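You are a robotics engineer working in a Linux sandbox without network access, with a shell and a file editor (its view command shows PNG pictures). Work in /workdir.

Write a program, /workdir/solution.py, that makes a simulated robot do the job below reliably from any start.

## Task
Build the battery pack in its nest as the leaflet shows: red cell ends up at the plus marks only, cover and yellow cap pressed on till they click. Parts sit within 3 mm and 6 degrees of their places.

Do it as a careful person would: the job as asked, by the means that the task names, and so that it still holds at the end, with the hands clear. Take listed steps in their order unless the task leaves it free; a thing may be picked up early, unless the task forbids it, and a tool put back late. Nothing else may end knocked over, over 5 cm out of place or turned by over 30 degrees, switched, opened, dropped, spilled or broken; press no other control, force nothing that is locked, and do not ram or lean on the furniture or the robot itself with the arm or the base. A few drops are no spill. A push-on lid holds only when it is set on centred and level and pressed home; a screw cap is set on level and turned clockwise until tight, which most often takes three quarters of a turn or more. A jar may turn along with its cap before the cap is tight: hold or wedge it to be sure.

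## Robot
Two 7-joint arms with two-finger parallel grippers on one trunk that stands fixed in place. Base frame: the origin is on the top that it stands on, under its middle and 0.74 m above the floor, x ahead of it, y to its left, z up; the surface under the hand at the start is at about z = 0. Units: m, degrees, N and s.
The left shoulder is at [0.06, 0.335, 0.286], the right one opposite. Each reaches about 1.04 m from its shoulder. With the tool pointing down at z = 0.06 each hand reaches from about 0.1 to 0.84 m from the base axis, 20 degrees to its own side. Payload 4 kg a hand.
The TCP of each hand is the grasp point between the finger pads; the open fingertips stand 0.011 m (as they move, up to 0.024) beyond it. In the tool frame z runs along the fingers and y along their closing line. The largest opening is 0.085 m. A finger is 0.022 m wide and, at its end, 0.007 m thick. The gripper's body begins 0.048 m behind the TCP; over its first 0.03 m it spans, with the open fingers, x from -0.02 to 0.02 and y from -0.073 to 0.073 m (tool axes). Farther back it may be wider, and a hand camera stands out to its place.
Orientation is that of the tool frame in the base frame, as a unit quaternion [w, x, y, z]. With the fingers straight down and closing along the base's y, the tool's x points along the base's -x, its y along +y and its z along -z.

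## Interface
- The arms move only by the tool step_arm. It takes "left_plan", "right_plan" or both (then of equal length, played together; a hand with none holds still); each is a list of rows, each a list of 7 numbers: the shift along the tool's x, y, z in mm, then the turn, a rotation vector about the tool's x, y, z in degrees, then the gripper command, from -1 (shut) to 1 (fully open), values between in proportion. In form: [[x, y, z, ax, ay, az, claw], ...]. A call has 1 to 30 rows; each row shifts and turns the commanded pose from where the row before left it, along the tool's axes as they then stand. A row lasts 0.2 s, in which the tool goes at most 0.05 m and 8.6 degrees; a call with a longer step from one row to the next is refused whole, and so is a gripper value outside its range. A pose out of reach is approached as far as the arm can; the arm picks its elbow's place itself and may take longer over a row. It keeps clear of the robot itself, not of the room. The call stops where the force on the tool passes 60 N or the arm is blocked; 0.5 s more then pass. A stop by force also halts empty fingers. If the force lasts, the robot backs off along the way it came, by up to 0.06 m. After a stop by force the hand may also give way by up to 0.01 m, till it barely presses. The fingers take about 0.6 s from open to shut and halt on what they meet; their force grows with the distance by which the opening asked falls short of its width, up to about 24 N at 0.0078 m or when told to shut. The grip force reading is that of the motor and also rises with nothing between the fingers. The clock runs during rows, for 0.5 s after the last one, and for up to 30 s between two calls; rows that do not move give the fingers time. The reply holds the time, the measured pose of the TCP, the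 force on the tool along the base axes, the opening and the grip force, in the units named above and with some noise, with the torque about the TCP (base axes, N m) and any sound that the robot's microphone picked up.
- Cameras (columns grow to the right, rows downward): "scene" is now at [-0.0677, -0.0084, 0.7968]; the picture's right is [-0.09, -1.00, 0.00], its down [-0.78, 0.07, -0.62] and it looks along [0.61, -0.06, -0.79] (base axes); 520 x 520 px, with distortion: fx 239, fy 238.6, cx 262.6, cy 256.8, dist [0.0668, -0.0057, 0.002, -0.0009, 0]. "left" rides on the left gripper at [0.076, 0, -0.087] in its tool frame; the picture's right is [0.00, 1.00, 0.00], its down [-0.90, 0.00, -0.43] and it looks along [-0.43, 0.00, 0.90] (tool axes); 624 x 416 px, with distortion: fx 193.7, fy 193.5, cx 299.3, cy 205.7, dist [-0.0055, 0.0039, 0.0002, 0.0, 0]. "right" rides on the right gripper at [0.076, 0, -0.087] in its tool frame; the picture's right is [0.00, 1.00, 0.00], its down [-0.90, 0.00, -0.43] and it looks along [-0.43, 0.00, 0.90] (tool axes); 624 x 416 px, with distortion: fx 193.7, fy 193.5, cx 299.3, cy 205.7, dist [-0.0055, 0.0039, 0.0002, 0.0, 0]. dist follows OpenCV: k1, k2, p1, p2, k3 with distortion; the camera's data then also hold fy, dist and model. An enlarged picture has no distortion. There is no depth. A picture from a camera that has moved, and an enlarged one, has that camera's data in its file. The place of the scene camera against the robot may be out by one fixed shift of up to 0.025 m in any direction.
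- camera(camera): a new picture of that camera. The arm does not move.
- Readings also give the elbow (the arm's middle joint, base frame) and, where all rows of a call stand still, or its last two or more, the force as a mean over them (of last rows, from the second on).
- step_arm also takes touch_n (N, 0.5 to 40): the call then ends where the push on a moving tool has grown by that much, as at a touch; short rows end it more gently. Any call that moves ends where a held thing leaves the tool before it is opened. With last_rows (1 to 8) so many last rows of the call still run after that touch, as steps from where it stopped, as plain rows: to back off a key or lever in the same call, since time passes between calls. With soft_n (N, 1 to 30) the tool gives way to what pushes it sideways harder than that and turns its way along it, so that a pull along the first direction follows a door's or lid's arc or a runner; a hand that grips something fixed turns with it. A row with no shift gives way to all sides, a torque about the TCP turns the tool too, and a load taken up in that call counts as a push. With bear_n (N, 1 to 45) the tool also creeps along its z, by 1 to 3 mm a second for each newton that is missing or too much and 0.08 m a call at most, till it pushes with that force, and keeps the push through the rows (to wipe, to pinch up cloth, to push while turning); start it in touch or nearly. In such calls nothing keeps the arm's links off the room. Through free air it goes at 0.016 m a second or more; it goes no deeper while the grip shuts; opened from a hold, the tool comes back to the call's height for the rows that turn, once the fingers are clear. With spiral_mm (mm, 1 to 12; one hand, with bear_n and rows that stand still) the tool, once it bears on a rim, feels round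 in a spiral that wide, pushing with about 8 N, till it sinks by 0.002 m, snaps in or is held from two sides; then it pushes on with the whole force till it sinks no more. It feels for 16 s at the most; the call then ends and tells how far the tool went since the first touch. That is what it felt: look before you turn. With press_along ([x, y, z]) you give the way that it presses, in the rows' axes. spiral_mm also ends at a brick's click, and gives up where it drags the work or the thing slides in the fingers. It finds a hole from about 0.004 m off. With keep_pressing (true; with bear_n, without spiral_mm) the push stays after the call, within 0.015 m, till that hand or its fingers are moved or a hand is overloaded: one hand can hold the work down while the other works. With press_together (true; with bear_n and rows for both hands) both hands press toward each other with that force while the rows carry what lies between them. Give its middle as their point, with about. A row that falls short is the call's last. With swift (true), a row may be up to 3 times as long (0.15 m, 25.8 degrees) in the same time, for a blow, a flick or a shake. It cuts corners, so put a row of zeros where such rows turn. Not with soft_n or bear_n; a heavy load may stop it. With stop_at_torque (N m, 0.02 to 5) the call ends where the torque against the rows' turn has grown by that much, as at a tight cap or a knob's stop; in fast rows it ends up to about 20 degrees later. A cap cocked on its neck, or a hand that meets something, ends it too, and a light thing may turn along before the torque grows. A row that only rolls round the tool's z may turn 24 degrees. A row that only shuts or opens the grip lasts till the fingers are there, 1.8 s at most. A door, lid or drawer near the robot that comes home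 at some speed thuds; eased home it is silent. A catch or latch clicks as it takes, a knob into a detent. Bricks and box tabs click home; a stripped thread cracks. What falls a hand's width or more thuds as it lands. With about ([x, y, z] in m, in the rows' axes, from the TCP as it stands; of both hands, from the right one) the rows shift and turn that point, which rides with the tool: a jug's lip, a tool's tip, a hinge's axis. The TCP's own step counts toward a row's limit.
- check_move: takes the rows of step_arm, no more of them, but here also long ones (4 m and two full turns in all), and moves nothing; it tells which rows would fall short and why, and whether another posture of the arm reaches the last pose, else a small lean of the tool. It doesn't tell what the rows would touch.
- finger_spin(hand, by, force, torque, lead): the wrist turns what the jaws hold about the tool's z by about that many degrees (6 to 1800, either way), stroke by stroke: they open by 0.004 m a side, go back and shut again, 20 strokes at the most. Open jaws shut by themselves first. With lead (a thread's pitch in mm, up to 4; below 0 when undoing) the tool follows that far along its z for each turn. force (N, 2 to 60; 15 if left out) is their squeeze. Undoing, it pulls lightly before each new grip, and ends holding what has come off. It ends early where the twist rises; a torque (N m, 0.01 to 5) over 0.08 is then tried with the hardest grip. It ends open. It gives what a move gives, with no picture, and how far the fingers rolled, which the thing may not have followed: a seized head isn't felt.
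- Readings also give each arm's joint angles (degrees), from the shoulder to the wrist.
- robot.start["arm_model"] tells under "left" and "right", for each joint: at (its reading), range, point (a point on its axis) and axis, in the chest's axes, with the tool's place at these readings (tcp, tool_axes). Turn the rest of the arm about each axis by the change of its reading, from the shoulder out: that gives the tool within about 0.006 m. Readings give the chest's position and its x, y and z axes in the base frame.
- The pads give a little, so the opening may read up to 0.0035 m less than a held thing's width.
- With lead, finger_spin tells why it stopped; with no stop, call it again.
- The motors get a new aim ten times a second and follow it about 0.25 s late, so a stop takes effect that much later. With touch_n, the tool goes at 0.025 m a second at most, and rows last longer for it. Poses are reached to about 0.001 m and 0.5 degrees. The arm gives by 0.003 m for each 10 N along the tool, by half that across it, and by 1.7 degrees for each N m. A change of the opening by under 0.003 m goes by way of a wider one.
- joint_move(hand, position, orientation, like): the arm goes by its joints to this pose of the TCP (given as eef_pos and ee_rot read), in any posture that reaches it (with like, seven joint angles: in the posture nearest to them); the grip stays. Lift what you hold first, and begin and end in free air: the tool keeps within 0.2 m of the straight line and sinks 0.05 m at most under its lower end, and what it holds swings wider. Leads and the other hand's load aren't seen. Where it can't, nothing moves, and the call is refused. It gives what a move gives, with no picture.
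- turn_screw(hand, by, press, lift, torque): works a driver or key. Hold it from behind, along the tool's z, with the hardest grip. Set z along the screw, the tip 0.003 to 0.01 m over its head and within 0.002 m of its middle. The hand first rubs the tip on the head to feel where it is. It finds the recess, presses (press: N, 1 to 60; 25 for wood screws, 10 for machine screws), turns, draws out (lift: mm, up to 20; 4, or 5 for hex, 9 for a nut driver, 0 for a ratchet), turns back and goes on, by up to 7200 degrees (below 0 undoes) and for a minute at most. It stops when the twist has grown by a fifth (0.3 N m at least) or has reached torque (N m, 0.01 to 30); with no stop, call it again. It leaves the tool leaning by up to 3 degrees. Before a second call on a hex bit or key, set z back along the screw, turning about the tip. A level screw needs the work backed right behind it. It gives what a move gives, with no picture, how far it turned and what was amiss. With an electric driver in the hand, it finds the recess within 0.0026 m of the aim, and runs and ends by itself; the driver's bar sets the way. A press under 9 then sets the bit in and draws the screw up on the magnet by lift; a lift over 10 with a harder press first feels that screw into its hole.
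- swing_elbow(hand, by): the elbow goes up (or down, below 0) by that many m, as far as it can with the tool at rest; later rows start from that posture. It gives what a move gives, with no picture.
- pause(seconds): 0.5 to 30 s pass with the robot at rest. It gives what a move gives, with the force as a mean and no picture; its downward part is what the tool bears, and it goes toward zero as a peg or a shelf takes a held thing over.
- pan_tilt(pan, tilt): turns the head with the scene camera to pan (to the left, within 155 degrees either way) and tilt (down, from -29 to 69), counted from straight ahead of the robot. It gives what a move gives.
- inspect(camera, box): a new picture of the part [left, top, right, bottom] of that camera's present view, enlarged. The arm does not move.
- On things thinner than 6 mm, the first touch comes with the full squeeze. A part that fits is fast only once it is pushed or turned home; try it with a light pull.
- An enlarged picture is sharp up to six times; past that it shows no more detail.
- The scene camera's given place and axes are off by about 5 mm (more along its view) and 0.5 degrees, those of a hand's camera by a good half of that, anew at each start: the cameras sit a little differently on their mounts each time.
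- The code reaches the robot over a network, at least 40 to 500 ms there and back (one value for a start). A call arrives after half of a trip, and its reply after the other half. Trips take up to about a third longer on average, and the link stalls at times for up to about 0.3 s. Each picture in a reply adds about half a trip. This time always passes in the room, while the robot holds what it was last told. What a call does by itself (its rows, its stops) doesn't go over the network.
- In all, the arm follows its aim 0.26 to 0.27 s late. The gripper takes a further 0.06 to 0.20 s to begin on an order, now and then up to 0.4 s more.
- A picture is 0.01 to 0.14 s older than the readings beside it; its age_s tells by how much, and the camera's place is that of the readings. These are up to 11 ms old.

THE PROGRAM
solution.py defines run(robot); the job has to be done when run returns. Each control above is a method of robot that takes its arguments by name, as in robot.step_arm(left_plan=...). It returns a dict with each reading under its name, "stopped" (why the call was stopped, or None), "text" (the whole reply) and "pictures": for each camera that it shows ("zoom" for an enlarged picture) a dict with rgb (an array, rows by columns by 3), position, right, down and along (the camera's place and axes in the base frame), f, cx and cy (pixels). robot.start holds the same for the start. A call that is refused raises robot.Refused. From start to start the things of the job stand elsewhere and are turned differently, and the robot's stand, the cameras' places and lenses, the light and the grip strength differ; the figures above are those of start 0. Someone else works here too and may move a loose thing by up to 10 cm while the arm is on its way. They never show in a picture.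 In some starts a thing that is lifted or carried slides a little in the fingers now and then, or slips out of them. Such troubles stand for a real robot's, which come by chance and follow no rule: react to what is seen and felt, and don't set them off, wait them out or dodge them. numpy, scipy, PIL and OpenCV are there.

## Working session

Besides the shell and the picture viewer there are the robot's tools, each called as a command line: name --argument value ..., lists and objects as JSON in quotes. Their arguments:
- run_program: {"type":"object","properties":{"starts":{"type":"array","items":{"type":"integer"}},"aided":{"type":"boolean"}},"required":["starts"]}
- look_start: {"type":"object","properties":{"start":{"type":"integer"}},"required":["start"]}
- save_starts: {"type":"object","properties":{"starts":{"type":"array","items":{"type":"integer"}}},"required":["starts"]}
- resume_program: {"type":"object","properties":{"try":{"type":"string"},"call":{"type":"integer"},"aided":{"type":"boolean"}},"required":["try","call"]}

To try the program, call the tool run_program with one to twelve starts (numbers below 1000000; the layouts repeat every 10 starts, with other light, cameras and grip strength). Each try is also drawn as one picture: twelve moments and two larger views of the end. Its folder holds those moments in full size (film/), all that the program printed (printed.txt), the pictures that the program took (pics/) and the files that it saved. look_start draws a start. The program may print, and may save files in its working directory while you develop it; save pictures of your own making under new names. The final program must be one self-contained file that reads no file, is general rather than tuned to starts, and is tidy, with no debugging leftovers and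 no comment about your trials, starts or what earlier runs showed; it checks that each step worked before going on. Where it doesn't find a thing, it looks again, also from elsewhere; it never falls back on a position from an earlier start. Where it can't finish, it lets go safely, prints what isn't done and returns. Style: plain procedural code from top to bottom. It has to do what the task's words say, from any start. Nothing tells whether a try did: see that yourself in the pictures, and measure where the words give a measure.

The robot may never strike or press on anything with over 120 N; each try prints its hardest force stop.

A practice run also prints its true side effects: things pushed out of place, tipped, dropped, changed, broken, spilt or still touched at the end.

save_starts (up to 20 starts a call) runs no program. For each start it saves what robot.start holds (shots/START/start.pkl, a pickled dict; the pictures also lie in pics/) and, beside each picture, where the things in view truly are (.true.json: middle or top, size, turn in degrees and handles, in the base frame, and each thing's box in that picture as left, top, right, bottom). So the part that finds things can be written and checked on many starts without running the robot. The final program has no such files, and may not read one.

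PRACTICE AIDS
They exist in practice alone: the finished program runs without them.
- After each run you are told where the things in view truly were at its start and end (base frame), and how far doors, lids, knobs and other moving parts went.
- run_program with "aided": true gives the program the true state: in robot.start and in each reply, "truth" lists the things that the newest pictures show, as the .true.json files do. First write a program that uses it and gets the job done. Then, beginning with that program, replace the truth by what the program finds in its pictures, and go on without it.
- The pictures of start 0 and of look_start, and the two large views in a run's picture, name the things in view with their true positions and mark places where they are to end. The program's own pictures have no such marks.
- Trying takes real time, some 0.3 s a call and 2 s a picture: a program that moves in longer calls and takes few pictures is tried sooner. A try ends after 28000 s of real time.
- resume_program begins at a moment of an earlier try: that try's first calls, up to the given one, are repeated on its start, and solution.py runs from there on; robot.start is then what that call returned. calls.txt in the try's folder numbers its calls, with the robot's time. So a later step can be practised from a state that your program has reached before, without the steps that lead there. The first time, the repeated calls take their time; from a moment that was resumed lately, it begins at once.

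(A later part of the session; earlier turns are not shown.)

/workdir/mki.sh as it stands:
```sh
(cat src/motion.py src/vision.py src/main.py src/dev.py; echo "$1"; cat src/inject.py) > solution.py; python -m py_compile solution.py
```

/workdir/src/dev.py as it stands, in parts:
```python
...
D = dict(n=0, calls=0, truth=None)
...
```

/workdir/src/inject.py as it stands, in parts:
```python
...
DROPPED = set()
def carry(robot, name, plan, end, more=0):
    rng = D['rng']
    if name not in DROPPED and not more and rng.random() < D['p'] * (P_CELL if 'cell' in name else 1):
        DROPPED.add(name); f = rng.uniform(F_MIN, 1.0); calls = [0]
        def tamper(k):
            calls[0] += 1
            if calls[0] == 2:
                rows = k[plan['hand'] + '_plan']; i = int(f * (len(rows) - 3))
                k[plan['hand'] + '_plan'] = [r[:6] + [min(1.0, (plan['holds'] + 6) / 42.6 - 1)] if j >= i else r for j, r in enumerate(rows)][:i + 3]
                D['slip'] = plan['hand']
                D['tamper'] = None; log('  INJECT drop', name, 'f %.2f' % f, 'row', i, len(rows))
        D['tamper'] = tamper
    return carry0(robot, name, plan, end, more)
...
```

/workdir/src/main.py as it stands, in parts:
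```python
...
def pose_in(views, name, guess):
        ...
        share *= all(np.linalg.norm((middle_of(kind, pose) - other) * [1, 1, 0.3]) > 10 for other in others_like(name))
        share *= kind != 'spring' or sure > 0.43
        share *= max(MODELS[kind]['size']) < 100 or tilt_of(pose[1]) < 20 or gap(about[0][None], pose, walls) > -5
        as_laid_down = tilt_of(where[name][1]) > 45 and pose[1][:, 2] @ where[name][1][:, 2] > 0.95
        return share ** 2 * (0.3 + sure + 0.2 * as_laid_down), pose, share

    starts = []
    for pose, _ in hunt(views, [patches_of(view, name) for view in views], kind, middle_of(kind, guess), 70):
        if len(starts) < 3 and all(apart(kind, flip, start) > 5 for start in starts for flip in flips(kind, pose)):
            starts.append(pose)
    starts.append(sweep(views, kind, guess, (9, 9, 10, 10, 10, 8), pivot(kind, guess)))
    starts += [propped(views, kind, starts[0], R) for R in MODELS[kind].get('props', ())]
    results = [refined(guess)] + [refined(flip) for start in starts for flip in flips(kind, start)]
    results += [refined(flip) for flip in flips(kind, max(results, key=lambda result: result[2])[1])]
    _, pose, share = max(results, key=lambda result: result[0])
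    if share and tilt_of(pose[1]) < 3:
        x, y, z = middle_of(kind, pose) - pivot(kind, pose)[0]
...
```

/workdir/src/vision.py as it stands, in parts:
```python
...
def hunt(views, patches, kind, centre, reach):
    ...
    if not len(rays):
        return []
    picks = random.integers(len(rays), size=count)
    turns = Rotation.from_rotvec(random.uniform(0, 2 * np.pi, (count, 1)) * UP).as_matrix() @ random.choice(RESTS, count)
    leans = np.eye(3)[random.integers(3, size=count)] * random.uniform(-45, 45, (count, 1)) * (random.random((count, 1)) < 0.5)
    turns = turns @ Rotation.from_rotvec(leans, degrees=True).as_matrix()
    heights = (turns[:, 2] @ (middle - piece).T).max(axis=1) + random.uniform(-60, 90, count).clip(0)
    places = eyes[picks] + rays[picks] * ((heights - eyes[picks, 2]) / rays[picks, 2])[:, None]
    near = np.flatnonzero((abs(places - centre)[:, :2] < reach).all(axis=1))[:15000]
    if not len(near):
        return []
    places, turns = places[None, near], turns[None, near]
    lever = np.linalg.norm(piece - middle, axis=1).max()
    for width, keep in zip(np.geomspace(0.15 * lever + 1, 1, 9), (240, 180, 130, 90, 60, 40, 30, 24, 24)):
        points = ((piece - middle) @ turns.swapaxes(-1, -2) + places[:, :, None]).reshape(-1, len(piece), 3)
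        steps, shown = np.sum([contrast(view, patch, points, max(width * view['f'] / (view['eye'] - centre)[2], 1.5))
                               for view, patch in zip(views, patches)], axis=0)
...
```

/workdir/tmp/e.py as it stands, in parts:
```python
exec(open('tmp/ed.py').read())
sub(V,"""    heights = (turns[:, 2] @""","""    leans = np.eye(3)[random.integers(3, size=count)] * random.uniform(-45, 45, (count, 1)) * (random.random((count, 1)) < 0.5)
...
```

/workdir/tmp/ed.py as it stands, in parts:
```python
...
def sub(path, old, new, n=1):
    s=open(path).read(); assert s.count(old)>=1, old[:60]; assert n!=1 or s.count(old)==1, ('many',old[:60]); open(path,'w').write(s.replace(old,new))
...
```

```bash
cd /workdir && sed -n 401,830p src/main.py
```

```text
        return cheapest(rated_grips(ways_to_set(kind, pose, goal), failed), lambda plan: crowding(plan, walls))[0]

    def onward(plan):
        fingers = placed(placed(gripper(plan['open']), plan['grip']), (0, plan['rest']))[:, 2].min()
        plan['end'], cost = spare_place(name, plan, plan['rest'])
        drop = 1 + lowest(kind, (0, plan['rest'])) - fingers
        return cost + 2 * max(0, drop) + 30 * max(0, drop - 6)

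    options = rated_grips(ways_to_right(kind, pose), failed)
    return cheapest([(cost + crowding(plan, walls), plan) for cost, plan in options], onward, 24)[0]


def sky():
    """The height that clears all on the table."""
    return np.vstack(obstacles(None))[:, 2].max() + 14


def below_tcp(R, width):
    """How far the lowest corner of the fingertips lies under the TCP."""
    return -tip_length(width) * R[2, 2] + 11 * abs(R[2, 0]) + (width / 2 + 7) * abs(R[2, 1])


def over(tool, height):
    """The place at this height from which the fingers come down with the thing midway between them."""
    p, R = tool
    slant = UP - R[:, 1] * R[2, 1]
    return p + slant * (height - p[2]) / slant[2]


def approach(robot, name, goal, failed, plan):
    """Bring a hand over the thing and measure it from there. Fills in the plan for taking it."""
    kind, close, measured = kinds[name], False, bool(failed)
    for _ in range(8):
        if not close:
            plan.update(plan_grip(name, goal, failed) or {})
        if not plan:
            raise Trouble('the %s lies so that it cannot be taken' % name)
        hand, pose, (p, R) = plan['hand'], plan['pose'], plan['tool']
        tips = below_tcp(R, plan['open'])
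        low = surround(kind, pose)[:, 2].max() + 22 + tips
        hover = over((p, R), low)
        if not close and gap(gripper(plan['open']), (hover, R), walls_around(name, -100)) < 25:
            hover[2] = max(low, sky() + tips)
        make_room(robot, hand, p[1])
        travel(robot, hand, hover, R, hover[2] if close else sky() + tips + 10, plan['open'])
        view = look(robot, hand, surround(kind, pose, 14))
        if tilt_of(pose[1]) < 1:
            found, sure = locate(view, kind, pose[0][2], pose[0], 28, others_like(name))
        else:
            about = pivot(kind, pose)
            found, sure = fit([view], kind, sweep([view], kind, pose, (7, 7, 0, 0, 0, 7), about), (3, 3, 0, 0, 0, 3), about)
        if sure < (0.25 if measured else 0.5):
            find_again(robot, name, [found] * int(sure > 0.25))
            close, measured = False, True
            continue
        where[name] = found = min(alike(kind, found, pose), key=lambda other: angle_between(other[1], pose[1]))
        plan.update(pose=found, tool=joined(found, plan['grip']))
        close = apart(kind, found, pose) < 7
        if close and hover[2] < low + 18:
            return
    raise Trouble('the %s does not stay in view' % name)


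def grasp(robot, name, plan):
    """Close the fingers on the thing and note in the plan how it sits in them."""
    hand, kind, (p, R) = plan['hand'], kinds[name], plan['tool']
    above = over((p, R), aim[hand][0][2] - 17)
    if not (move(robot, hand, [(above, R)], touch_n=6) or settle(robot, hand, above, R, 1.3)):
        move(robot, hand, [(p + (aim[hand][0] - above) * [0.5, 0.5, 0], R)], step=4, touch_n=4)
    if np.linalg.norm(tcp(hand)[0] - p) > 7:
        raise Trouble('the fingers met something beside the %s' % name)
    seen, meant = joined(inverse(tcp(hand)), plan['pose']), inverse(plan['grip'])
    width = set_jaws(robot, hand, 0)
    slack = min(2.5, plan['width'] / 2) if plan['rest'] is None else 0.35 * plan['width']
    if not plan['width'] - slack < width < plan['width'] + 2:
        raise Trouble('the fingers did not close on the %s' % name)
    plan.update(held=(np.array([seen[0][0], meant[0][1], seen[0][2]]), meant[1]), holds=width, learnt=None)
    if not kind.endswith('cell'):
        pose = joined(tcp(hand), plan['held'])
        plan['learnt'] = learn(look(robot, hand, surround(kind, pose, 10)), kind, pose)


def holding(plan):
    return 'holds' in plan and abs(opening(plan['hand']) - plan['holds']) < min(2.5, plan['holds'] / 2)


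def slide(view, kind, pose, width, learnt):
    """The pose of a held thing, which may have slid down between the pads and swung about them."""
    p, R = view['tool']
    ahead = np.cross(R[:, 1], -UP) / np.linalg.norm(np.cross(R[:, 1], -UP))
    pads = joined(inverse(pose), (p + (tip_length(width) - 7) * R[:, 2], np.c_[ahead, R[:, 1], np.cross(ahead, R[:, 1])]))
    freedom = np.array([0.02, 0.3, 3, 0.3, 0.03 * max(MODELS[kind]['size']), 0.3])
    found, share = fit([view], kind, pose, freedom, pads, learnt)
    for limits, gain in (((0, 0, 16, 0, 8, 0), 0.05), ((12, 0, 25, 0, 60, 0), 0.15)):
        if share + gain < 0.85:
            freedom[0] = max(freedom[0], limits[0] / 4)
            other, better = fit([view], kind, sweep([view], kind, pose, limits, pads, learnt), freedom, pads, learnt)
            if better > share + gain and (middle_of(kind, other) - middle_of(kind, pose))[2] < 4:
                found, share = other, better
    return found, share


def check_hold(robot, name, plan):
    """See how the thing sits in the fingers now, and correct the plan if it has slid. Returns whether it has."""
    if not holding(plan):
        raise Trouble('the %s has left the fingers' % name)
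    kind, tool = kinds[name], tcp(plan['hand'])
    pose = joined(tool, plan['held'])
    found, share = slide(look(robot, plan['hand'], surround(kind, pose, 10)), kind, pose, plan['holds'], plan['learnt'])
    plan['last'] = joined(inverse(tool), found), share, plan['held']
    if share < 0.3:
        raise Trouble('the %s hangs askew in the fingers' % name)
    slid = apart(kind, found, pose) > 1.3
    if slid:
        plan['held'] = joined(inverse(tool), found)
    return slid


def carry(robot, name, plan, end, more=0):
    """Lift the held thing and take it over the end pose, no higher than it takes to clear all even if it slides."""
    hand, (p, R) = plan['hand'], joined(end, inverse(plan['held']))
    make_room(robot, hand, p[1])
    if rise(robot, hand, 24) or not holding(plan):
        raise Trouble('the %s could not be lifted' % name)
    load = placed(bulk(kinds[name]), plan['held'])
    margin = more + np.clip(tip_length(plan['holds']) - load[:, 2].min() + 6, 18, 32)
    points, walls = np.vstack([gripper(plan['holds']), load]), walls_around(name, 8)
    way = [(at * [1, 1, 0], at_R) for at, at_R in [aim[hand]] + course(hand, aim[hand], (np.r_[p[:2], aim[hand][0][2]], R))]
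    for tool in way:
        while gap(points, tool, walls) < margin:
            tool[0][2] += 3
    heights = ndimage.maximum_filter1d([at[2] for at, _ in way], 3)
    stopped = move(robot, hand, [(np.r_[at[:2], z], at_R) for (at, at_R), z in zip(way, heights)])
    if stopped or np.hypot(*(tcp(hand)[0] - p)[:2]) > 10:
        raise Trouble(stopped or 'the %s hand fell short of its goal' % hand)


# ---------------------------------------------------------------- setting in

NUDGES = [(0, 0), (0, 0), (1, 0), (-1, 0), (0, 1), (0, -1), (1, 1), (-1, -1), (1, -1), (-1, 1), (2, 0), (-2, 0), (0, 2), (0, -2)]


def insert(robot, name, plan, end, rim, push, fingers_above=0):
    """Carry the held thing over the end pose and lower it till it is there, or as low as the fingers may go.
    rim is the height at which its foot can first meet something."""
    hand, nudges = plan['hand'], list(NUDGES)

    def tool_at(height, nudge=(0, 0)):
        return joined((np.r_[end[0][:2] + nudge, height], end[1]), inverse(plan['held']))

    def foot():
        return joined(tcp(hand), plan['held'])[0][2]

    carry(robot, name, plan, end)
    for _ in range(len(NUDGES) + 4):
        if check_hold(robot, name, plan):
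            nudges = list(NUDGES)
        if not nudges:
            break
        nudge = 1.1 * np.array(nudges.pop(0))
        p, R = tool_at(rim + 1.5, nudge)
        way = [(np.r_[p[:2], max(aim[hand][0][2], p[2] + 3)], R), (p, R)]
        if not (move(robot, hand, way, step=4, touch_n=push) or settle(robot, hand, p, R, 0.4)):
            bias = (aim[hand][0] - p) * [0.5, 0.5, 0]
            deepest = fingers_above + below_tcp(R, plan['holds']) - tool_at(0)[0][2]
            p, R = tool_at(max(deepest, end[0][2] - 2.5), nudge)
            move(robot, hand, [(p + bias, R)], step=3, touch_n=push)
            if holding(plan) and foot() < max(deepest, end[0][2]) + 1.6:
                return
        if not holding(plan):
            raise Trouble('the %s has left the fingers' % name)
        rise(robot, hand, max(rim + 10 - foot(), 5))
    raise Trouble('the %s does not go in' % name)


def clicked():
    heard = [word for word in ' '.join(sounds).replace(',', ' ').split() if word in ('snap', 'pop')]
    return heard[-1:] == ['snap']


def press(robot, hand, limit):
    """Push on in small steps until something clicks, or with this force at the most."""
    p, R = aim[hand]
    for depth in np.arange(1.2, 18, 1.2):
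        if clicked() or force(hand)[2] > limit or move(robot, hand, [(p - depth * UP, R)], rest=3):
            break
    move(robot, hand, [(tcp(hand)[0], R)])


def let_go(robot, plan, height):
    """Open the fingers a little and take them straight up."""
    hand = plan['hand']
    plan.pop('holds', None)
    if jaws[hand] == 0:
        set_jaws(robot, hand, min(max(plan['width'], opening(hand)) + 6, 85))
    rise(robot, hand, height + below_tcp(aim[hand][1], opening(hand)) - aim[hand][0][2])


def press_home(robot, hand, spot):
    """Press on this spot with the tips of the shut fingers till it clicks."""
    R = upright(heading(hand, aim[hand])[0])
    travel(robot, hand, spot + (tip_length(0) + 18) * UP, R, 0, 0)
    move(robot, hand, [(spot + (tip_length(0) - 2) * UP, R)], step=2, touch_n=3)
    press(robot, hand, 27)
    rise(robot, hand, 30)
    set_jaws(robot, hand, 60)


def is_at(kind, pose, goal):
    """Whether the pose is the goal, as nearly as the pictures can tell."""
    spin = wrap(yaw_of(pose[1]) - yaw_of(goal[1]), MODELS[kind]['period']) if MODELS[kind]['period'] else 0
    return np.hypot(*(pose[0] - goal[0])[:2]) < 2.6 and abs(pose[0] - goal[0])[2] < 4 and abs(spin) < 4 and tilt_of(pose[1]) < 4


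def check_place(robot, hand, name, goal):
    """See that the thing sits at its goal. If it does not, note where it is."""
    kind = kinds[name]
    pose, share = fit([look(robot, hand, surround(kind, goal, 10))], kind, goal, (3, 3, 0, 0, 0, 3))
    bench['after'] = pose, share
    if share < GOOD_FIT.get(kind, 0.6) or not is_at(kind, pose, goal):
        pose, share = measure(robot, name, goal)
        if share < 0.6 * GOOD_FIT.get(kind, 0.6) or not is_at(kind, pose, goal):
            where[name] = pose
            raise Trouble('the %s does not sit right' % name)


def check_again(robot, name):
    """See whether a thing in the pack has been knocked out of place. If so, what lay under it is in doubt too."""
    doubted.remove(name)
    goal = where[name] = built.pop(name)
    find_again(robot, name, [goal])
    if is_at(kinds[name], where[name], goal):
        built[name] = goal
        del where[name]
    else:
        print('%s: knocked out of place' % name)
        doubted.update(RESTS_ON.get(name, ()))


def on_pack(name):
    x, y, z = placed(middle_of(kinds[name], where[name]), inverse(bench['nest']))
    return z > 70 and abs(x) < 90 and abs(y) < 60


def set_down(robot, name, plan, end, push):
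    """Lower the held thing from above this pose till it bears on the table, and note how it will come to rest."""
    hand, (p, R) = plan['hand'], joined(end, inverse(plan['held']))
    deepest = max(p[2] - 25, below_tcp(R, plan['holds']) + 1)
    move(robot, hand, [(np.r_[p[:2], z], R) for z in (aim[hand][0][2], deepest)], step=3, touch_n=push)
    where[name] = end if tilt_of(end[1]) > TIPS_BACK else level(*end[0][:2], 0, yaw_of(end[1]))


def put_aside(robot, name, plan):
    """Set the thing down on the bare table if it is still held, the way up that it was."""
    up = AXES[(AXES @ joined(tcp(plan['hand']), plan['held'])[1][2]).argmax()]
    end, _ = spare_place(name, plan, RESTS[(RESTS[:, 2] @ up).argmax()])
    carry(robot, name, plan, end, max(MODELS[kinds[name]]['size']) / 2)
    set_down(robot, name, plan, end, 8)


def recover(robot, name, plan):
    """Free the hand after a step that did not work, and take it up. A thing that has slipped out is under the place where it did."""
    try:
        if holding(plan):
            put_aside(robot, name, plan)
    except (Trouble, robot.Refused):
        if holding(plan):
            set_down(robot, name, plan, joined(tcp(plan['hand']), plan['held']), 4)
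    plan['slipped'] = 'holds' in plan and not holding(plan)
    if plan['slipped']:
        where[name], walls = joined(tcp(plan['hand']), plan['held']), walls_around(name, 0)
        while gap(bulk(kinds[name]), where[name], walls) > 1:
            where[name][0][2] -= 1
    let_go(robot, plan, sky() + 10)


def set_aright(robot, name, plan):
    """Set the toppled thing that is held down on another side."""
    carry(robot, name, plan, plan['end'])
    check_hold(robot, name, plan)
    set_down(robot, name, plan, plan['end'], 3)


def fit_in(robot, name, x, y, seat, rim, push, fingers_above=0):
    """Take the thing and set it in the pack with its foot at (x, y, seat) in the nest's axes. After a mishap it is kept
    off the pack till what it rests on has been checked; if that is out of place, the thing is left for later."""
    kind, beneath, failed, misses = kinds[name], RESTS_ON.get(name, ()), [], 0
    goal = joined(bench['nest'], level(x, y, seat, 0))
    top = max(surround(kinds[other], pose)[:, 2].max() for other, pose in {**built, name: goal}.items())
    for _ in range(16):
        plan = {}
        try:
            if failed:
                find_again(robot, name, [where[name]])
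            if failed and failed[-1]['slipped'] and is_at(kind, where[name], goal):
                plan.update(failed[-1], hand=nearer_hand(where[name][0][1]), end=goal)
            else:
                for other in beneath:
                    if other in doubted and not on_pack(name):
                        check_again(robot, other)
                if any(other not in built for other in beneath):
                    return
                approach(robot, name, goal, failed, plan)
                grasp(robot, name, plan)
                if plan['rest'] is not None or doubted.intersection(beneath):
                    (put_aside if plan['rest'] is None else set_aright)(robot, name, plan)
                    let_go(robot, plan, sky() + 10)
                    continue
                del sounds[:]
                insert(robot, name, plan, plan['end'], rim, push, fingers_above)
                where[name] = goal
                if kind in PRESS_AT:
                    press(robot, plan['hand'], 14)
                let_go(robot, plan, top + 26)
            if kind in PRESS_AT and not clicked():
                press_home(robot, plan['hand'], placed(np.array(PRESS_AT[kind]), goal))
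                if not clicked():
                    raise Trouble('the %s does not click' % name)
            check_place(robot, plan['hand'], name, plan['end'])
            built[name] = where.pop(name)
            return
        except (Trouble, robot.Refused) as trouble:
            print('%s: %s' % (name, trouble))
            misses += not plan
            if misses > 1:
                break
            if plan:
                failed.append(plan)
                recover(robot, name, plan)
            if 'held' in plan:
                doubted.update(beneath)
    raise Trouble('the %s could not be set in' % name)


# ---------------------------------------------------------------- the job

# The leaflet's steps: the kind of part, the place of its foot in the nest's axes, the height at which it can first
# meet something, the push (N) that it may take on the way in and, between other cells, how low the fingers may go.
STEPS = [('shell', 0, 0, 8, 19, 8),
         *[('plus cell', x, y, 11, 32.5, 6) for x in COLUMNS[::2] for y in (12.5, -12.5)],
         *[('minus cell', x, y, 11, 32.5, 6, 78) for x in COLUMNS[1::2] for y in (12.5, -12.5)],
         ('frame', 0, 0, 66, 77, 6),
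         ('narrow plate', TABS[0], 0, 77.2, 82.5, 4),
         *[('wide plate', x, 0, 77.2, 82.5, 4) for x in TABS[1:]],
         ('board', 0, 0, 81.6, 94, 4),
         ('spring', 43, 0, 83, 92, 3),
         ('button', 43, 0, 87, 96, 3),
         ('cover', 0, 0, 28.5, 106, 4),
         ('cap', -26, 0, 99, 106, 4)]


def nearest(kind):
    names = [name for name in where if kinds[name] == kind]
    if not names:
        raise Trouble('no %s is left' % kind)
    return min(names, key=lambda name: np.linalg.norm(where[name][0] - bench['nest'][0]))


def pick_out(robot, views, name, floor):
    """The pose of a thing that stands on this floor, from wide pictures; more are taken if these do not show it."""
    for again in (False, True):
        if again:
            views += survey(robot, True)
        pose, sure = max((locate(view, kinds[name], floor, np.array([420, view['eye'][1]]), 300, others_like(name))
                          for view in views), key=lambda find: find[1])
        if sure > 0.2 - 0.1 * again:
            return pose
    raise Trouble('the %s is not to be found' % name)


def take_stock(robot):
    """Find the nest and all parts."""
    views = survey(robot)
    kinds['nest'] = 'nest'
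    bench['nest'] = pick_out(robot, views, 'nest', 0)
    bench['nest'] = calibrate(robot, bench['nest'])
    views = [mounted(view, mount[view['hand']]) for view in views]
    first_views.extend(views)
    for name in ('rack', 'cover', 'shell', 'frame', 'cap', 'board', 'wide plate', 'other wide plate', 'narrow plate', 'button'):
        kinds[name] = name.replace('other ', '')
        where[name] = pick_out(robot, views, name, TRAY_FLOOR if name.endswith(('plate', 'button')) else 0)
    row = [where[name][0] for name in ('wide plate', 'other wide plate')]
    gap_in_row = (where['button'][0] + min(row, key=lambda place: np.linalg.norm(place - where['button'][0]))) / 2
    where['spring'], kinds['spring'] = level(*gap_in_row, 0), 'spring'
    rack, first, last = where.pop('rack'), where['narrow plate'][0], where['button'][0]
    tray = level(*(first + last)[:2] / 2, 0, np.degrees(np.arctan2(*(last - first)[1::-1])))
    tray, _ = fit(views, 'tray', sweep(views, 'tray', tray, (10, 8, 0, 0, 0, 3)), (3, 3, 0, 0, 0, 1))
    bench['fixed'] = [placed(piece, pose) for pose, pieces in ((bench['nest'], NEST_PIECES), (rack, RACK_PIECES), (tray, TRAY_PIECES))
                      for piece in pieces]
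    view = min(views, key=lambda view: abs(view['eye'][1] - rack[0][1]))
    for k, (x, y) in enumerate(RACK_HOLES):
        name, pose = 'cell %d' % (k + 1), joined(rack, level(x, y, 6, 0))
        redness = sample(colour(view, 'reddish'), project(view, placed(disc(11, 65, 65), pose)), 0).mean()
        where[name], kinds[name] = pose, 'plus cell' if redness > 0.4 else 'minus cell'
    map_table(views)


def build(robot):
    """Do the first step that is not done, over and over."""
    take_stock(robot)
    names = [None] * len(STEPS)
    for _ in range(2 * len(STEPS)):
        step = next((step for step, name in enumerate(names) if name not in built), None)
        if step is None:
            return
        kind, *seat = STEPS[step]
        names[step] = names[step] or nearest(kind)
        fit_in(robot, names[step], *seat)
    raise Trouble('the parts do not stay in the pack')


def run(robot):
    note(robot.start)
    bench['nest'] = ORIGIN
    for hand in HANDS:
        picture, (p, R) = robot.start['pictures'][hand], tcp(hand)
        axes = np.array([picture[k] for k in ('right', 'down', 'along')]).T
        lens[hand] = dict(place=(np.array(picture['position']) * 1000 - p) @ axes, axes=R.T @ axes, f=picture['f'],
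                          centre=np.array([picture['cx'], picture['cy']]), size=np.array(picture['rgb'].shape[1::-1]))
        aim[hand], mount[hand], jaws[hand] = (p, R), np.zeros(6), 85
    try:
        for hand in HANDS:
            go_home(robot, hand)
        build(robot)
    except (Trouble, robot.Refused) as trouble:
        print('Not finished:', trouble)
    for hand in HANDS:
        move(robot, hand, [(np.r_[aim[hand][0][:2], max(aim[hand][0][2], 260)], aim[hand][1])], width=85)
```

```bash
cd /workdir && cat > tmp/e1.py <<'EOF'
exec(open('tmp/ed.py').read())
sub(V, "[:15000]", "[:22000]")
sub(A, "if len(starts) < 3 and", "if len(starts) < 4 and")
sub('src/inject.py', "if name not in DROPPED and not more and rng.random() < D['p'] * (P_CELL if 'cell' in name else 1):",
    "if name not in DROPPED and not more and D['p'] and rng.random() < FORCE.get(name, D['p'] * (P_CELL if 'cell' in name else 1)):")
EOF
python tmp/e1.py && sh mki.sh "SALT=14; P_BUILD=1; P_DROP=0.1; P_CELL=0.1; F_MIN=0.85; N_TOPPLE=0; NAMES=[]; FORCE=dict(board=0.7,button=0.8,cover=0.9,cap=0.4,spring=0.3)" && rm -rf tmp/src_031 && cp -r src tmp/src_031 && cat sl2.sh && cat tmp/pi.py
```

```text
sh sl.sh $1 "$2" 2000 230 | sed 's/ stops so far: [0-9]*//' | grep -v "^ hold.* 0\.[6-9][0-9] truth\|^ hold.* 1\.00 truth\|^ locate.* 0\.[6-9][0-9]$\|^ >> call [0-9]* [0-9.]*$\|heard: snap" | sed 's/RETRY //; s/-0\. /0 /g; s/\. / /g; s/\.\]/]/g' | head -${3:-50}
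exec(open("fd3.py").read())
import pickle
def setstate(v):
    for d,s in zip((where,built,kinds),v['state']): d.clear(); d.update(s)
    bench.setdefault('glints',[])
    if 'pack' in v: pack=v['pack']; bench['nest']=pack['nest']
    if 'bench' in v: bench.update(v['bench'])
    else:
        bench.update({k:pack[k] for k in ('spare','table','leaflet')}); rack=where.pop('rack')
        s=bench['spare']; bench['spare']=s[(((s[:,0]-200)//32+(s[:,1]+700)//32)%2==0)]
        bench['fixed']=[placed(piece, pose) for pose, pieces in ((pack['nest'], NEST_PIECES), (rack, RACK_PIECES)) for piece in pieces]
def mviews(run,n):
    V=[lv(run,k) for k in range(n-3,n+1)]; setstate(V[-1]); name,guess,res=pickle.load(open('runs/%s/m%03d.pkl'%(run,n),'rb')); return V,name,guess,res
def ntruth(v,kind,pose):
    T=things(v)
    if not T: return ''
    c=middle_of(kind,pose); q=min(T,key=lambda q:np.linalg.norm(np.array(q['centre'])*1000-c)); d=np.array(q['centre'])*1000-c
    return 'truth %s tilt %s'%(d.round(1),q.get('tilt')) if np.linalg.norm(d)<25 else ''
def showplan(p):
    return '%s lean %.0f tw %.0f w %.0f strain %.0f '%(p['hand'],tilt_of(-p['tool'][1]),heading(p['hand'],p['tool'])[1],p['width'],strain(p['hand'],p['tool']))+('' if p['rest'] is None else 'top %s end %s lean %.0f strain %.0f'%(p['rest'][2].astype(int),middle_of(K,p['end']).round(),tilt_of(-joined(p['end'],p['grip'])[1]),strain(p['hand'],joined(p['end'],p['grip']))))
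def crop(v,kind,pose,r=22,size=200,mark=True):
    c=project(v,middle_of(kind,pose)); s=scale_at(v,kind,pose)*r; k=size/(2*s)
    M=np.array([[k,0,size/2-k*c[0]],[0,k,size/2-k*c[1]]])
    im=cv2.warpAffine(v['rgb'],M,(size,size),flags=cv2.INTER_CUBIC)
    if mark:
        for n,P in MODELS[kind]['edges']:
            q=project(v,placed(P,pose))@M[:,:2].T+M[:,2]
            cv2.polylines(im,[(cv2.convexHull(q.astype(np.float32))*16).astype(np.int32)],True,(255,0,255),1,cv2.LINE_AA,4)
    return im
def addtray(run):
    keep=[dict(d) for d in (where,built,kinds,bench)]
    st=lv(run,13)['state'][0]; first,last=st['narrow plate'][0],st['button'][0]
    for d,s in zip((where,built,kinds,bench),keep): d.clear(); d.update(s)
    tray = level(*(first + last)[:2] / 2, 0, np.degrees(np.arctan2(*(last - first)[1::-1])))
    m=re.search(r"'left': array\((.*?)\), 'right': array\((.*?)\)",open('runs/%s/log.txt'%run).read()); mt={'left':np.array(eval(m[1])),'right':np.array(eval(m[2]))}
    views=[lv(run,k) for k in (1,2,3,4)]; views=[mounted(x,mt[x['hand']]) for x in views]; t0=tray
    tray, sh = fit(views, 'tray', sweep(views, 'tray', tray, (10, 8, 0, 0, 0, 3)), (3, 3, 0, 0, 0, 1)); print('tray',ps(joined(inverse(t0),tray)),sh)
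    for d,s in zip((where,built,kinds,bench),keep): d.clear(); d.update(s)
    bench['fixed']=bench['fixed'][:5]+[placed(p,tray) for p in TRAY_PIECES]
```

run_program --starts '[0,1,2,3,4,5]' --aided true

```text
start 0: the program ran to its end; ended at 9398 s after 3420 calls; force stops 0; side effects: none; picture: runs/031_start0/film.png
truly, at the start (base frame, m): pack shell middle [0.387, -0.227, 0.012], turned 84.0 degrees; pack cell middle [0.462, -0.216, 0.039], turned 90.0 degrees; pack cell middle [0.462, -0.3, 0.039], turned 90.0 degrees; pack cell middle [0.462, -0.258, 0.039], turned 90.0 degrees; pack cell middle [0.462, -0.342, 0.039], turned 90.0 degrees; pack cell middle [0.462, -0.384, 0.039], turned 90.0 degrees; pack cell middle [0.508, -0.258, 0.039], turned 90.0 degrees; pack cell middle [0.508, -0.216, 0.039], turned 90.0 degrees; pack cell middle [0.508, -0.3, 0.039], turned 90.0 degrees; pack cell middle [0.508, -0.342, 0.039], turned 90.0 degrees; pack cell middle [0.508, -0.384, 0.039], turned 90.0 degrees; cell frame middle [0.355, -0.433, 0.008], turned 55.0 degrees; narrow bus plate middle [0.524, 0.086, 0.012], turned 86.0 degrees; wide bus plate middle [0.528, 0.138, 0.012], turned 86.0 degrees; wide bus plate middle [0.532, 0.198, 0.012], turned 86.0 degrees; protection board middle [0.4, 0.163, 0.011], turned 76.0 degrees
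truly, at the end (base frame, m): pack shell middle [0.425, -0.05, 0.02], turned 90.0 degrees; pack cell middle [0.413, -0.093, 0.043], turned 91.0 degrees; pack cell middle [0.412, -0.05, 0.043], turned 91.0 degrees; pack cell middle [0.437, -0.072, 0.043], turned 90.0 degrees; pack cell middle [0.437, -0.029, 0.043], turned 89.0 degrees; pack cell middle [0.412, -0.007, 0.043], turned 92.0 degrees; pack cell middle [0.438, -0.093, 0.043], turned 91.0 degrees; pack cell middle [0.412, -0.072, 0.043], turned 90.0 degrees; pack cell middle [0.412, -0.029, 0.043], turned 90.0 degrees; pack cell middle [0.438, -0.05, 0.043], turned 91.0 degrees; pack cell middle [0.437, -0.007, 0.043], turned 90.0 degrees; cell frame middle [0.425, -0.05, 0.074], turned 90.0 degrees; narrow bus plate middle [0.426, -0.093, 0.085], turned 90.0 degrees; wide bus plate middle [0.425, -0.06, 0.085], turned 90.0 degrees; wide bus plate middle [0.425, -0.019, 0.085], turned 90.0 degrees; protection board middle [0.425, -0.05, 0.092], turned 91.0 degrees
button: the held thing left the tool
cover: the held thing left the tool
button: knocked out of place
spring: knocked out of place
spring: the fingers did not close on the spring
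spring: the fingers did not close on the spring
spring: the spring is not to be found
spring: the fingers did not close on the spring
spring: the fingers did not close on the spring
spring: the fingers did not close on the spring
spring: the spring is not to be found
spring: the spring is not to be found
spring: the spring does not stay in view
spring: the spring is not to be found
spring: the spring is not to be found
spring: the spring is not to be found
spring: the spring has left the fingers
spring: the board is not to be found
board: the board is not to be found
board: the board is not to be found
board: the board is not to be found
Not finished: the board could not be set in

start 1: the program ran to its end; ended at 1720 s after 729 calls; force stops 0; side effects: none; picture: runs/031_start1/film.png
truly, at the start (base frame, m): pack shell middle [0.389, -0.217, 0.012], turned 107.0 degrees; pack cell middle [0.462, -0.216, 0.039], turned 90.0 degrees; pack cell middle [0.462, -0.3, 0.039], turned 90.0 degrees; pack cell middle [0.462, -0.258, 0.039], turned 90.0 degrees; pack cell middle [0.462, -0.342, 0.039], turned 90.0 degrees; pack cell middle [0.462, -0.384, 0.039], turned 90.0 degrees; pack cell middle [0.508, -0.258, 0.039], turned 90.0 degrees; pack cell middle [0.508, -0.216, 0.039], turned 90.0 degrees; pack cell middle [0.508, -0.3, 0.039], turned 90.0 degrees; pack cell middle [0.508, -0.342, 0.039], turned 90.0 degrees; pack cell middle [0.508, -0.384, 0.039], turned 90.0 degrees; cell frame middle [0.285, -0.274, 0.008], turned 93.0 degrees; narrow bus plate middle [0.562, 0.079, 0.012], turned 91.0 degrees; wide bus plate middle [0.561, 0.131, 0.012], turned 91.0 degrees; wide bus plate middle [0.56, 0.192, 0.012], turned 91.0 degrees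; protection board middle [0.404, 0.148, 0.011], turned 65.0 degrees
truly, at the end (base frame, m): pack shell middle [0.426, -0.049, 0.02], turned 90.0 degrees; pack cell middle [0.413, -0.092, 0.043], turned 89.0 degrees; pack cell middle [0.413, -0.049, 0.043], turned 90.0 degrees; pack cell middle [0.438, -0.071, 0.043], turned 90.0 degrees; pack cell middle [0.438, -0.028, 0.043], turned 90.0 degrees; pack cell middle [0.438, -0.093, 0.043], turned 89.0 degrees; pack cell middle [0.413, -0.071, 0.043], turned 91.0 degrees; pack cell middle [0.413, -0.028, 0.043], turned 90.0 degrees; pack cell middle [0.438, -0.049, 0.043], turned 90.0 degrees; pack cell middle [0.438, -0.007, 0.043], turned 90.0 degrees; narrow bus plate middle [0.426, -0.092, 0.085], turned 90.0 degrees; wide bus plate middle [0.426, -0.06, 0.085], turned 90.0 degrees; wide bus plate middle [0.426, -0.018, 0.085], turned 90.0 degrees; protection board middle [0.426, -0.051, 0.092], turned 91.0 degrees; latch spring middle [0.425, -0.008, 0.089], turned 2.0 degrees; release key middle [0.425, -0.007, 0.096], turned 90.0 degrees
frame: the held thing left the tool
board: the held thing left the tool
button: the held thing left the tool
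cover: the held thing left the tool

start 2: the program ran to its end; ended at 1812 s after 801 calls; force stops 0; side effects: none; picture: runs/031_start2/film.png
truly, at the start (base frame, m): pack shell middle [0.382, -0.235, 0.012], turned 107.0 degrees; pack cell middle [0.462, -0.216, 0.039], turned 90.0 degrees; pack cell middle [0.462, -0.3, 0.039], turned 90.0 degrees; pack cell middle [0.462, -0.258, 0.039], turned 90.0 degrees; pack cell middle [0.462, -0.342, 0.039], turned 90.0 degrees; pack cell middle [0.462, -0.384, 0.039], turned 90.0 degrees; pack cell middle [0.508, -0.258, 0.039], turned 90.0 degrees; pack cell middle [0.508, -0.216, 0.039], turned 90.0 degrees; pack cell middle [0.508, -0.3, 0.039], turned 90.0 degrees; pack cell middle [0.508, -0.342, 0.039], turned 90.0 degrees; pack cell middle [0.508, -0.384, 0.039], turned 90.0 degrees; cell frame middle [0.336, -0.385, 0.008], turned 101.0 degrees; narrow bus plate middle [0.472, 0.159, 0.012], turned 72.0 degrees; wide bus plate middle [0.489, 0.208, 0.012], turned 72.0 degrees; wide bus plate middle [0.508, 0.266, 0.012], turned 72.0 degrees; protection board middle [0.362, 0.177, 0.011], turned 90.0 degrees
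truly, at the end (base frame, m): pack shell middle [0.426, -0.05, 0.02], turned 90.0 degrees; pack cell middle [0.413, -0.093, 0.043], turned 90.0 degrees; pack cell middle [0.413, -0.049, 0.043], turned 90.0 degrees; pack cell middle [0.438, -0.071, 0.043], turned 90.0 degrees; pack cell middle [0.438, -0.028, 0.043], turned 89.0 degrees; pack cell middle [0.413, -0.007, 0.043], turned 91.0 degrees; pack cell middle [0.438, -0.093, 0.043], turned 90.0 degrees; pack cell middle [0.413, -0.071, 0.043], turned 90.0 degrees; pack cell middle [0.413, -0.028, 0.043], turned 103.0 degrees; pack cell middle [0.438, -0.049, 0.043], turned 90.0 degrees; pack cell middle [0.438, -0.007, 0.043], turned 91.0 degrees; cell frame middle [0.426, -0.049, 0.074], turned 90.0 degrees; narrow bus plate middle [0.426, -0.093, 0.085], turned 90.0 degrees; wide bus plate middle [0.426, -0.061, 0.085], turned 90.0 degrees; wide bus plate middle [0.425, -0.018, 0.085], turned 90.0 degrees; protection board middle [0.426, -0.05, 0.092], turned 91.0 degrees
cell 4: the cell 4 could not be lifted
spring: the held thing left the tool
button: the held thing left the tool
button: the fingers met something beside the button
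cover: the held thing left the tool
button: knocked out of place
cover: the cover hangs askew in the fingers
cover: stopped in row 18 (left hand): the held thing left the tool; the commanded pose is now the measured one

start 3: the program ran to its end; ended at 1639 s after 688 calls; force stops 0; side effects: none; picture: runs/031_start3/film.png
truly, at the start (base frame, m): pack shell middle [0.35, -0.228, 0.012], turned 101.0 degrees; pack cell middle [0.462, -0.216, 0.039], turned 90.0 degrees; pack cell middle [0.462, -0.3, 0.039], turned 90.0 degrees; pack cell middle [0.462, -0.258, 0.039], turned 90.0 degrees; pack cell middle [0.462, -0.342, 0.039], turned 90.0 degrees; pack cell middle [0.462, -0.384, 0.039], turned 90.0 degrees; pack cell middle [0.508, -0.258, 0.039], turned 90.0 degrees; pack cell middle [0.508, -0.216, 0.039], turned 90.0 degrees; pack cell middle [0.508, -0.3, 0.039], turned 90.0 degrees; pack cell middle [0.508, -0.342, 0.039], turned 90.0 degrees; pack cell middle [0.508, -0.384, 0.039], turned 90.0 degrees; cell frame middle [0.327, -0.415, 0.008], turned 122.0 degrees; narrow bus plate middle [0.56, 0.082, 0.012], turned 98.0 degrees; wide bus plate middle [0.552, 0.133, 0.012], turned 98.0 degrees; wide bus plate middle [0.543, 0.193, 0.012], turned 98.0 degrees; protection board middle [0.37, 0.169, 0.011], turned 79.0 degrees
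truly, at the end (base frame, m): pack shell middle [0.425, -0.049, 0.02], turned 90.0 degrees; pack cell middle [0.413, -0.092, 0.043], turned 90.0 degrees; pack cell middle [0.413, -0.049, 0.043], turned 90.0 degrees; pack cell middle [0.438, -0.071, 0.043], turned 90.0 degrees; pack cell middle [0.438, -0.028, 0.043], turned 89.0 degrees; pack cell middle [0.413, -0.006, 0.043], turned 91.0 degrees; pack cell middle [0.438, -0.092, 0.043], turned 90.0 degrees; pack cell middle [0.413, -0.071, 0.043], turned 90.0 degrees; pack cell middle [0.413, -0.028, 0.043], turned 89.0 degrees; pack cell middle [0.438, -0.049, 0.043], turned 89.0 degrees; pack cell middle [0.438, -0.006, 0.043], turned 89.0 degrees; cell frame middle [0.425, -0.049, 0.074], turned 90.0 degrees; narrow bus plate middle [0.426, -0.092, 0.085], turned 90.0 degrees; wide bus plate middle [0.426, -0.06, 0.085], turned 90.0 degrees; wide bus plate middle [0.425, -0.017, 0.085], turned 90.0 degrees; protection board middle [0.425, -0.05, 0.092], turned 91.0 degrees
board: the held thing left the tool
spring: the held thing left the tool
cover: the held thing left the tool
button: knocked out of place
button: the held thing left the tool

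start 4: the program ran to its end; ended at 3067 s after 1168 calls; force stops 0; side effects: none; picture: runs/031_start4/film.png
truly, at the start (base frame, m): pack shell middle [0.386, -0.237, 0.012], turned 83.0 degrees; pack cell middle [0.462, -0.216, 0.039], turned 90.0 degrees; pack cell middle [0.462, -0.3, 0.039], turned 90.0 degrees; pack cell middle [0.462, -0.258, 0.039], turned 90.0 degrees; pack cell middle [0.462, -0.342, 0.039], turned 90.0 degrees; pack cell middle [0.462, -0.384, 0.039], turned 90.0 degrees; pack cell middle [0.508, -0.258, 0.039], turned 90.0 degrees; pack cell middle [0.508, -0.216, 0.039], turned 90.0 degrees; pack cell middle [0.508, -0.3, 0.039], turned 90.0 degrees; pack cell middle [0.508, -0.342, 0.039], turned 90.0 degrees; pack cell middle [0.508, -0.384, 0.039], turned 90.0 degrees; cell frame middle [0.252, -0.367, 0.008], turned 93.0 degrees; narrow bus plate middle [0.55, 0.006, 0.012], turned 91.0 degrees; wide bus plate middle [0.549, 0.058, 0.012], turned 91.0 degrees; wide bus plate middle [0.549, 0.119, 0.012], turned 91.0 degrees; protection board middle [0.408, 0.138, 0.011], turned 86.0 degrees
truly, at the end (base frame, m): pack shell middle [0.426, -0.05, 0.02], turned 90.0 degrees; pack cell middle [0.413, -0.093, 0.043], turned 90.0 degrees; pack cell middle [0.413, -0.05, 0.043], turned -122.0 degrees; pack cell middle [0.438, -0.071, 0.043], turned 92.0 degrees; pack cell middle [0.438, -0.028, 0.043], turned 87.0 degrees; pack cell middle [0.413, -0.007, 0.043], turned 91.0 degrees; pack cell middle [0.438, -0.092, 0.043], turned 90.0 degrees; pack cell middle [0.413, -0.071, 0.043], turned 90.0 degrees; pack cell middle [0.413, -0.028, 0.043], turned 89.0 degrees; pack cell middle [0.438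, -0.049, 0.043], turned 90.0 degrees; pack cell middle [0.438, -0.006, 0.043], turned 91.0 degrees; cell frame middle [0.426, -0.049, 0.074], turned 90.0 degrees; narrow bus plate middle [0.427, -0.093, 0.085], turned 91.0 degrees; wide bus plate middle [0.426, -0.061, 0.085], turned 91.0 degrees; wide bus plate middle [0.425, -0.018, 0.085], turned -90.0 degrees; protection board middle [0.427, -0.049, 0.092], turned 90.0 degrees
cell 3: stopped in row 7 (right hand): the held thing left the tool; the commanded pose is now the measured one
wide plate: the held thing left the tool
board: the held thing left the tool
spring: the held thing left the tool
button: the held thing left the tool
button: the fingers did not close on the button
button: the fingers did not close on the button
button: the fingers did not close on the button
button: the fingers did not close on the button
button: the fingers met something beside the button
cover: the held thing left the tool
button: knocked out of place
spring: knocked out of place

start 5: the program ran to its end; ended at 2467 s after 1070 calls; force stops 0; side effects: none; picture: runs/031_start5/film.png
truly, at the start (base frame, m): pack shell middle [0.375, -0.123, 0.012], turned 98.0 degrees; pack cell middle [0.462, -0.116, 0.039], turned 90.0 degrees; pack cell middle [0.462, -0.2, 0.039], turned 90.0 degrees; pack cell middle [0.462, -0.158, 0.039], turned 90.0 degrees; pack cell middle [0.462, -0.242, 0.039], turned 90.0 degrees; pack cell middle [0.462, -0.284, 0.039], turned 90.0 degrees; pack cell middle [0.508, -0.158, 0.039], turned 90.0 degrees; pack cell middle [0.508, -0.116, 0.039], turned 90.0 degrees; pack cell middle [0.508, -0.2, 0.039], turned 90.0 degrees; pack cell middle [0.508, -0.242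, 0.039], turned 90.0 degrees; pack cell middle [0.508, -0.284, 0.039], turned 90.0 degrees; cell frame middle [0.326, -0.311, 0.008], turned 77.0 degrees; narrow bus plate middle [0.558, 0.243, 0.012], turned 97.0 degrees; wide bus plate middle [0.552, 0.294, 0.012], turned 97.0 degrees; wide bus plate middle [0.544, 0.355, 0.012], turned 97.0 degrees; protection board middle [0.367, 0.227, 0.011], turned 77.0 degrees
truly, at the end (base frame, m): pack shell middle [0.425, 0.05, 0.02], turned 90.0 degrees; pack cell middle [0.412, 0.007, 0.043], turned 45.0 degrees; pack cell middle [0.413, 0.05, 0.043], turned 90.0 degrees; pack cell middle [0.437, 0.029, 0.043], turned 45.0 degrees; pack cell middle [0.437, 0.072, 0.043], turned 90.0 degrees; pack cell middle [0.412, 0.093, 0.043], turned 90.0 degrees; pack cell middle [0.437, 0.007, 0.043], turned 91.0 degrees; pack cell middle [0.412, 0.028, 0.043], turned 45.0 degrees; pack cell middle [0.412, 0.071, 0.043], turned 90.0 degrees; pack cell middle [0.438, 0.05, 0.043], turned 90.0 degrees; pack cell middle [0.437, 0.093, 0.043], turned 90.0 degrees; cell frame middle [0.425, 0.05, 0.074], turned 90.0 degrees; narrow bus plate middle [0.425, 0.007, 0.085], turned 90.0 degrees; wide bus plate middle [0.425, 0.039, 0.085], turned 90.0 degrees; wide bus plate middle [0.425, 0.082, 0.085], turned 90.0 degrees; protection board middle [0.425, 0.049, 0.092], turned 89.0 degrees
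shell: the fingers did not close on the shell
shell: the held thing left the tool
board: the held thing left the tool
button: the held thing left the tool
button: the fingers did not close on the button
button: the fingers did not close on the button
Not finished: the button could not be set in
```

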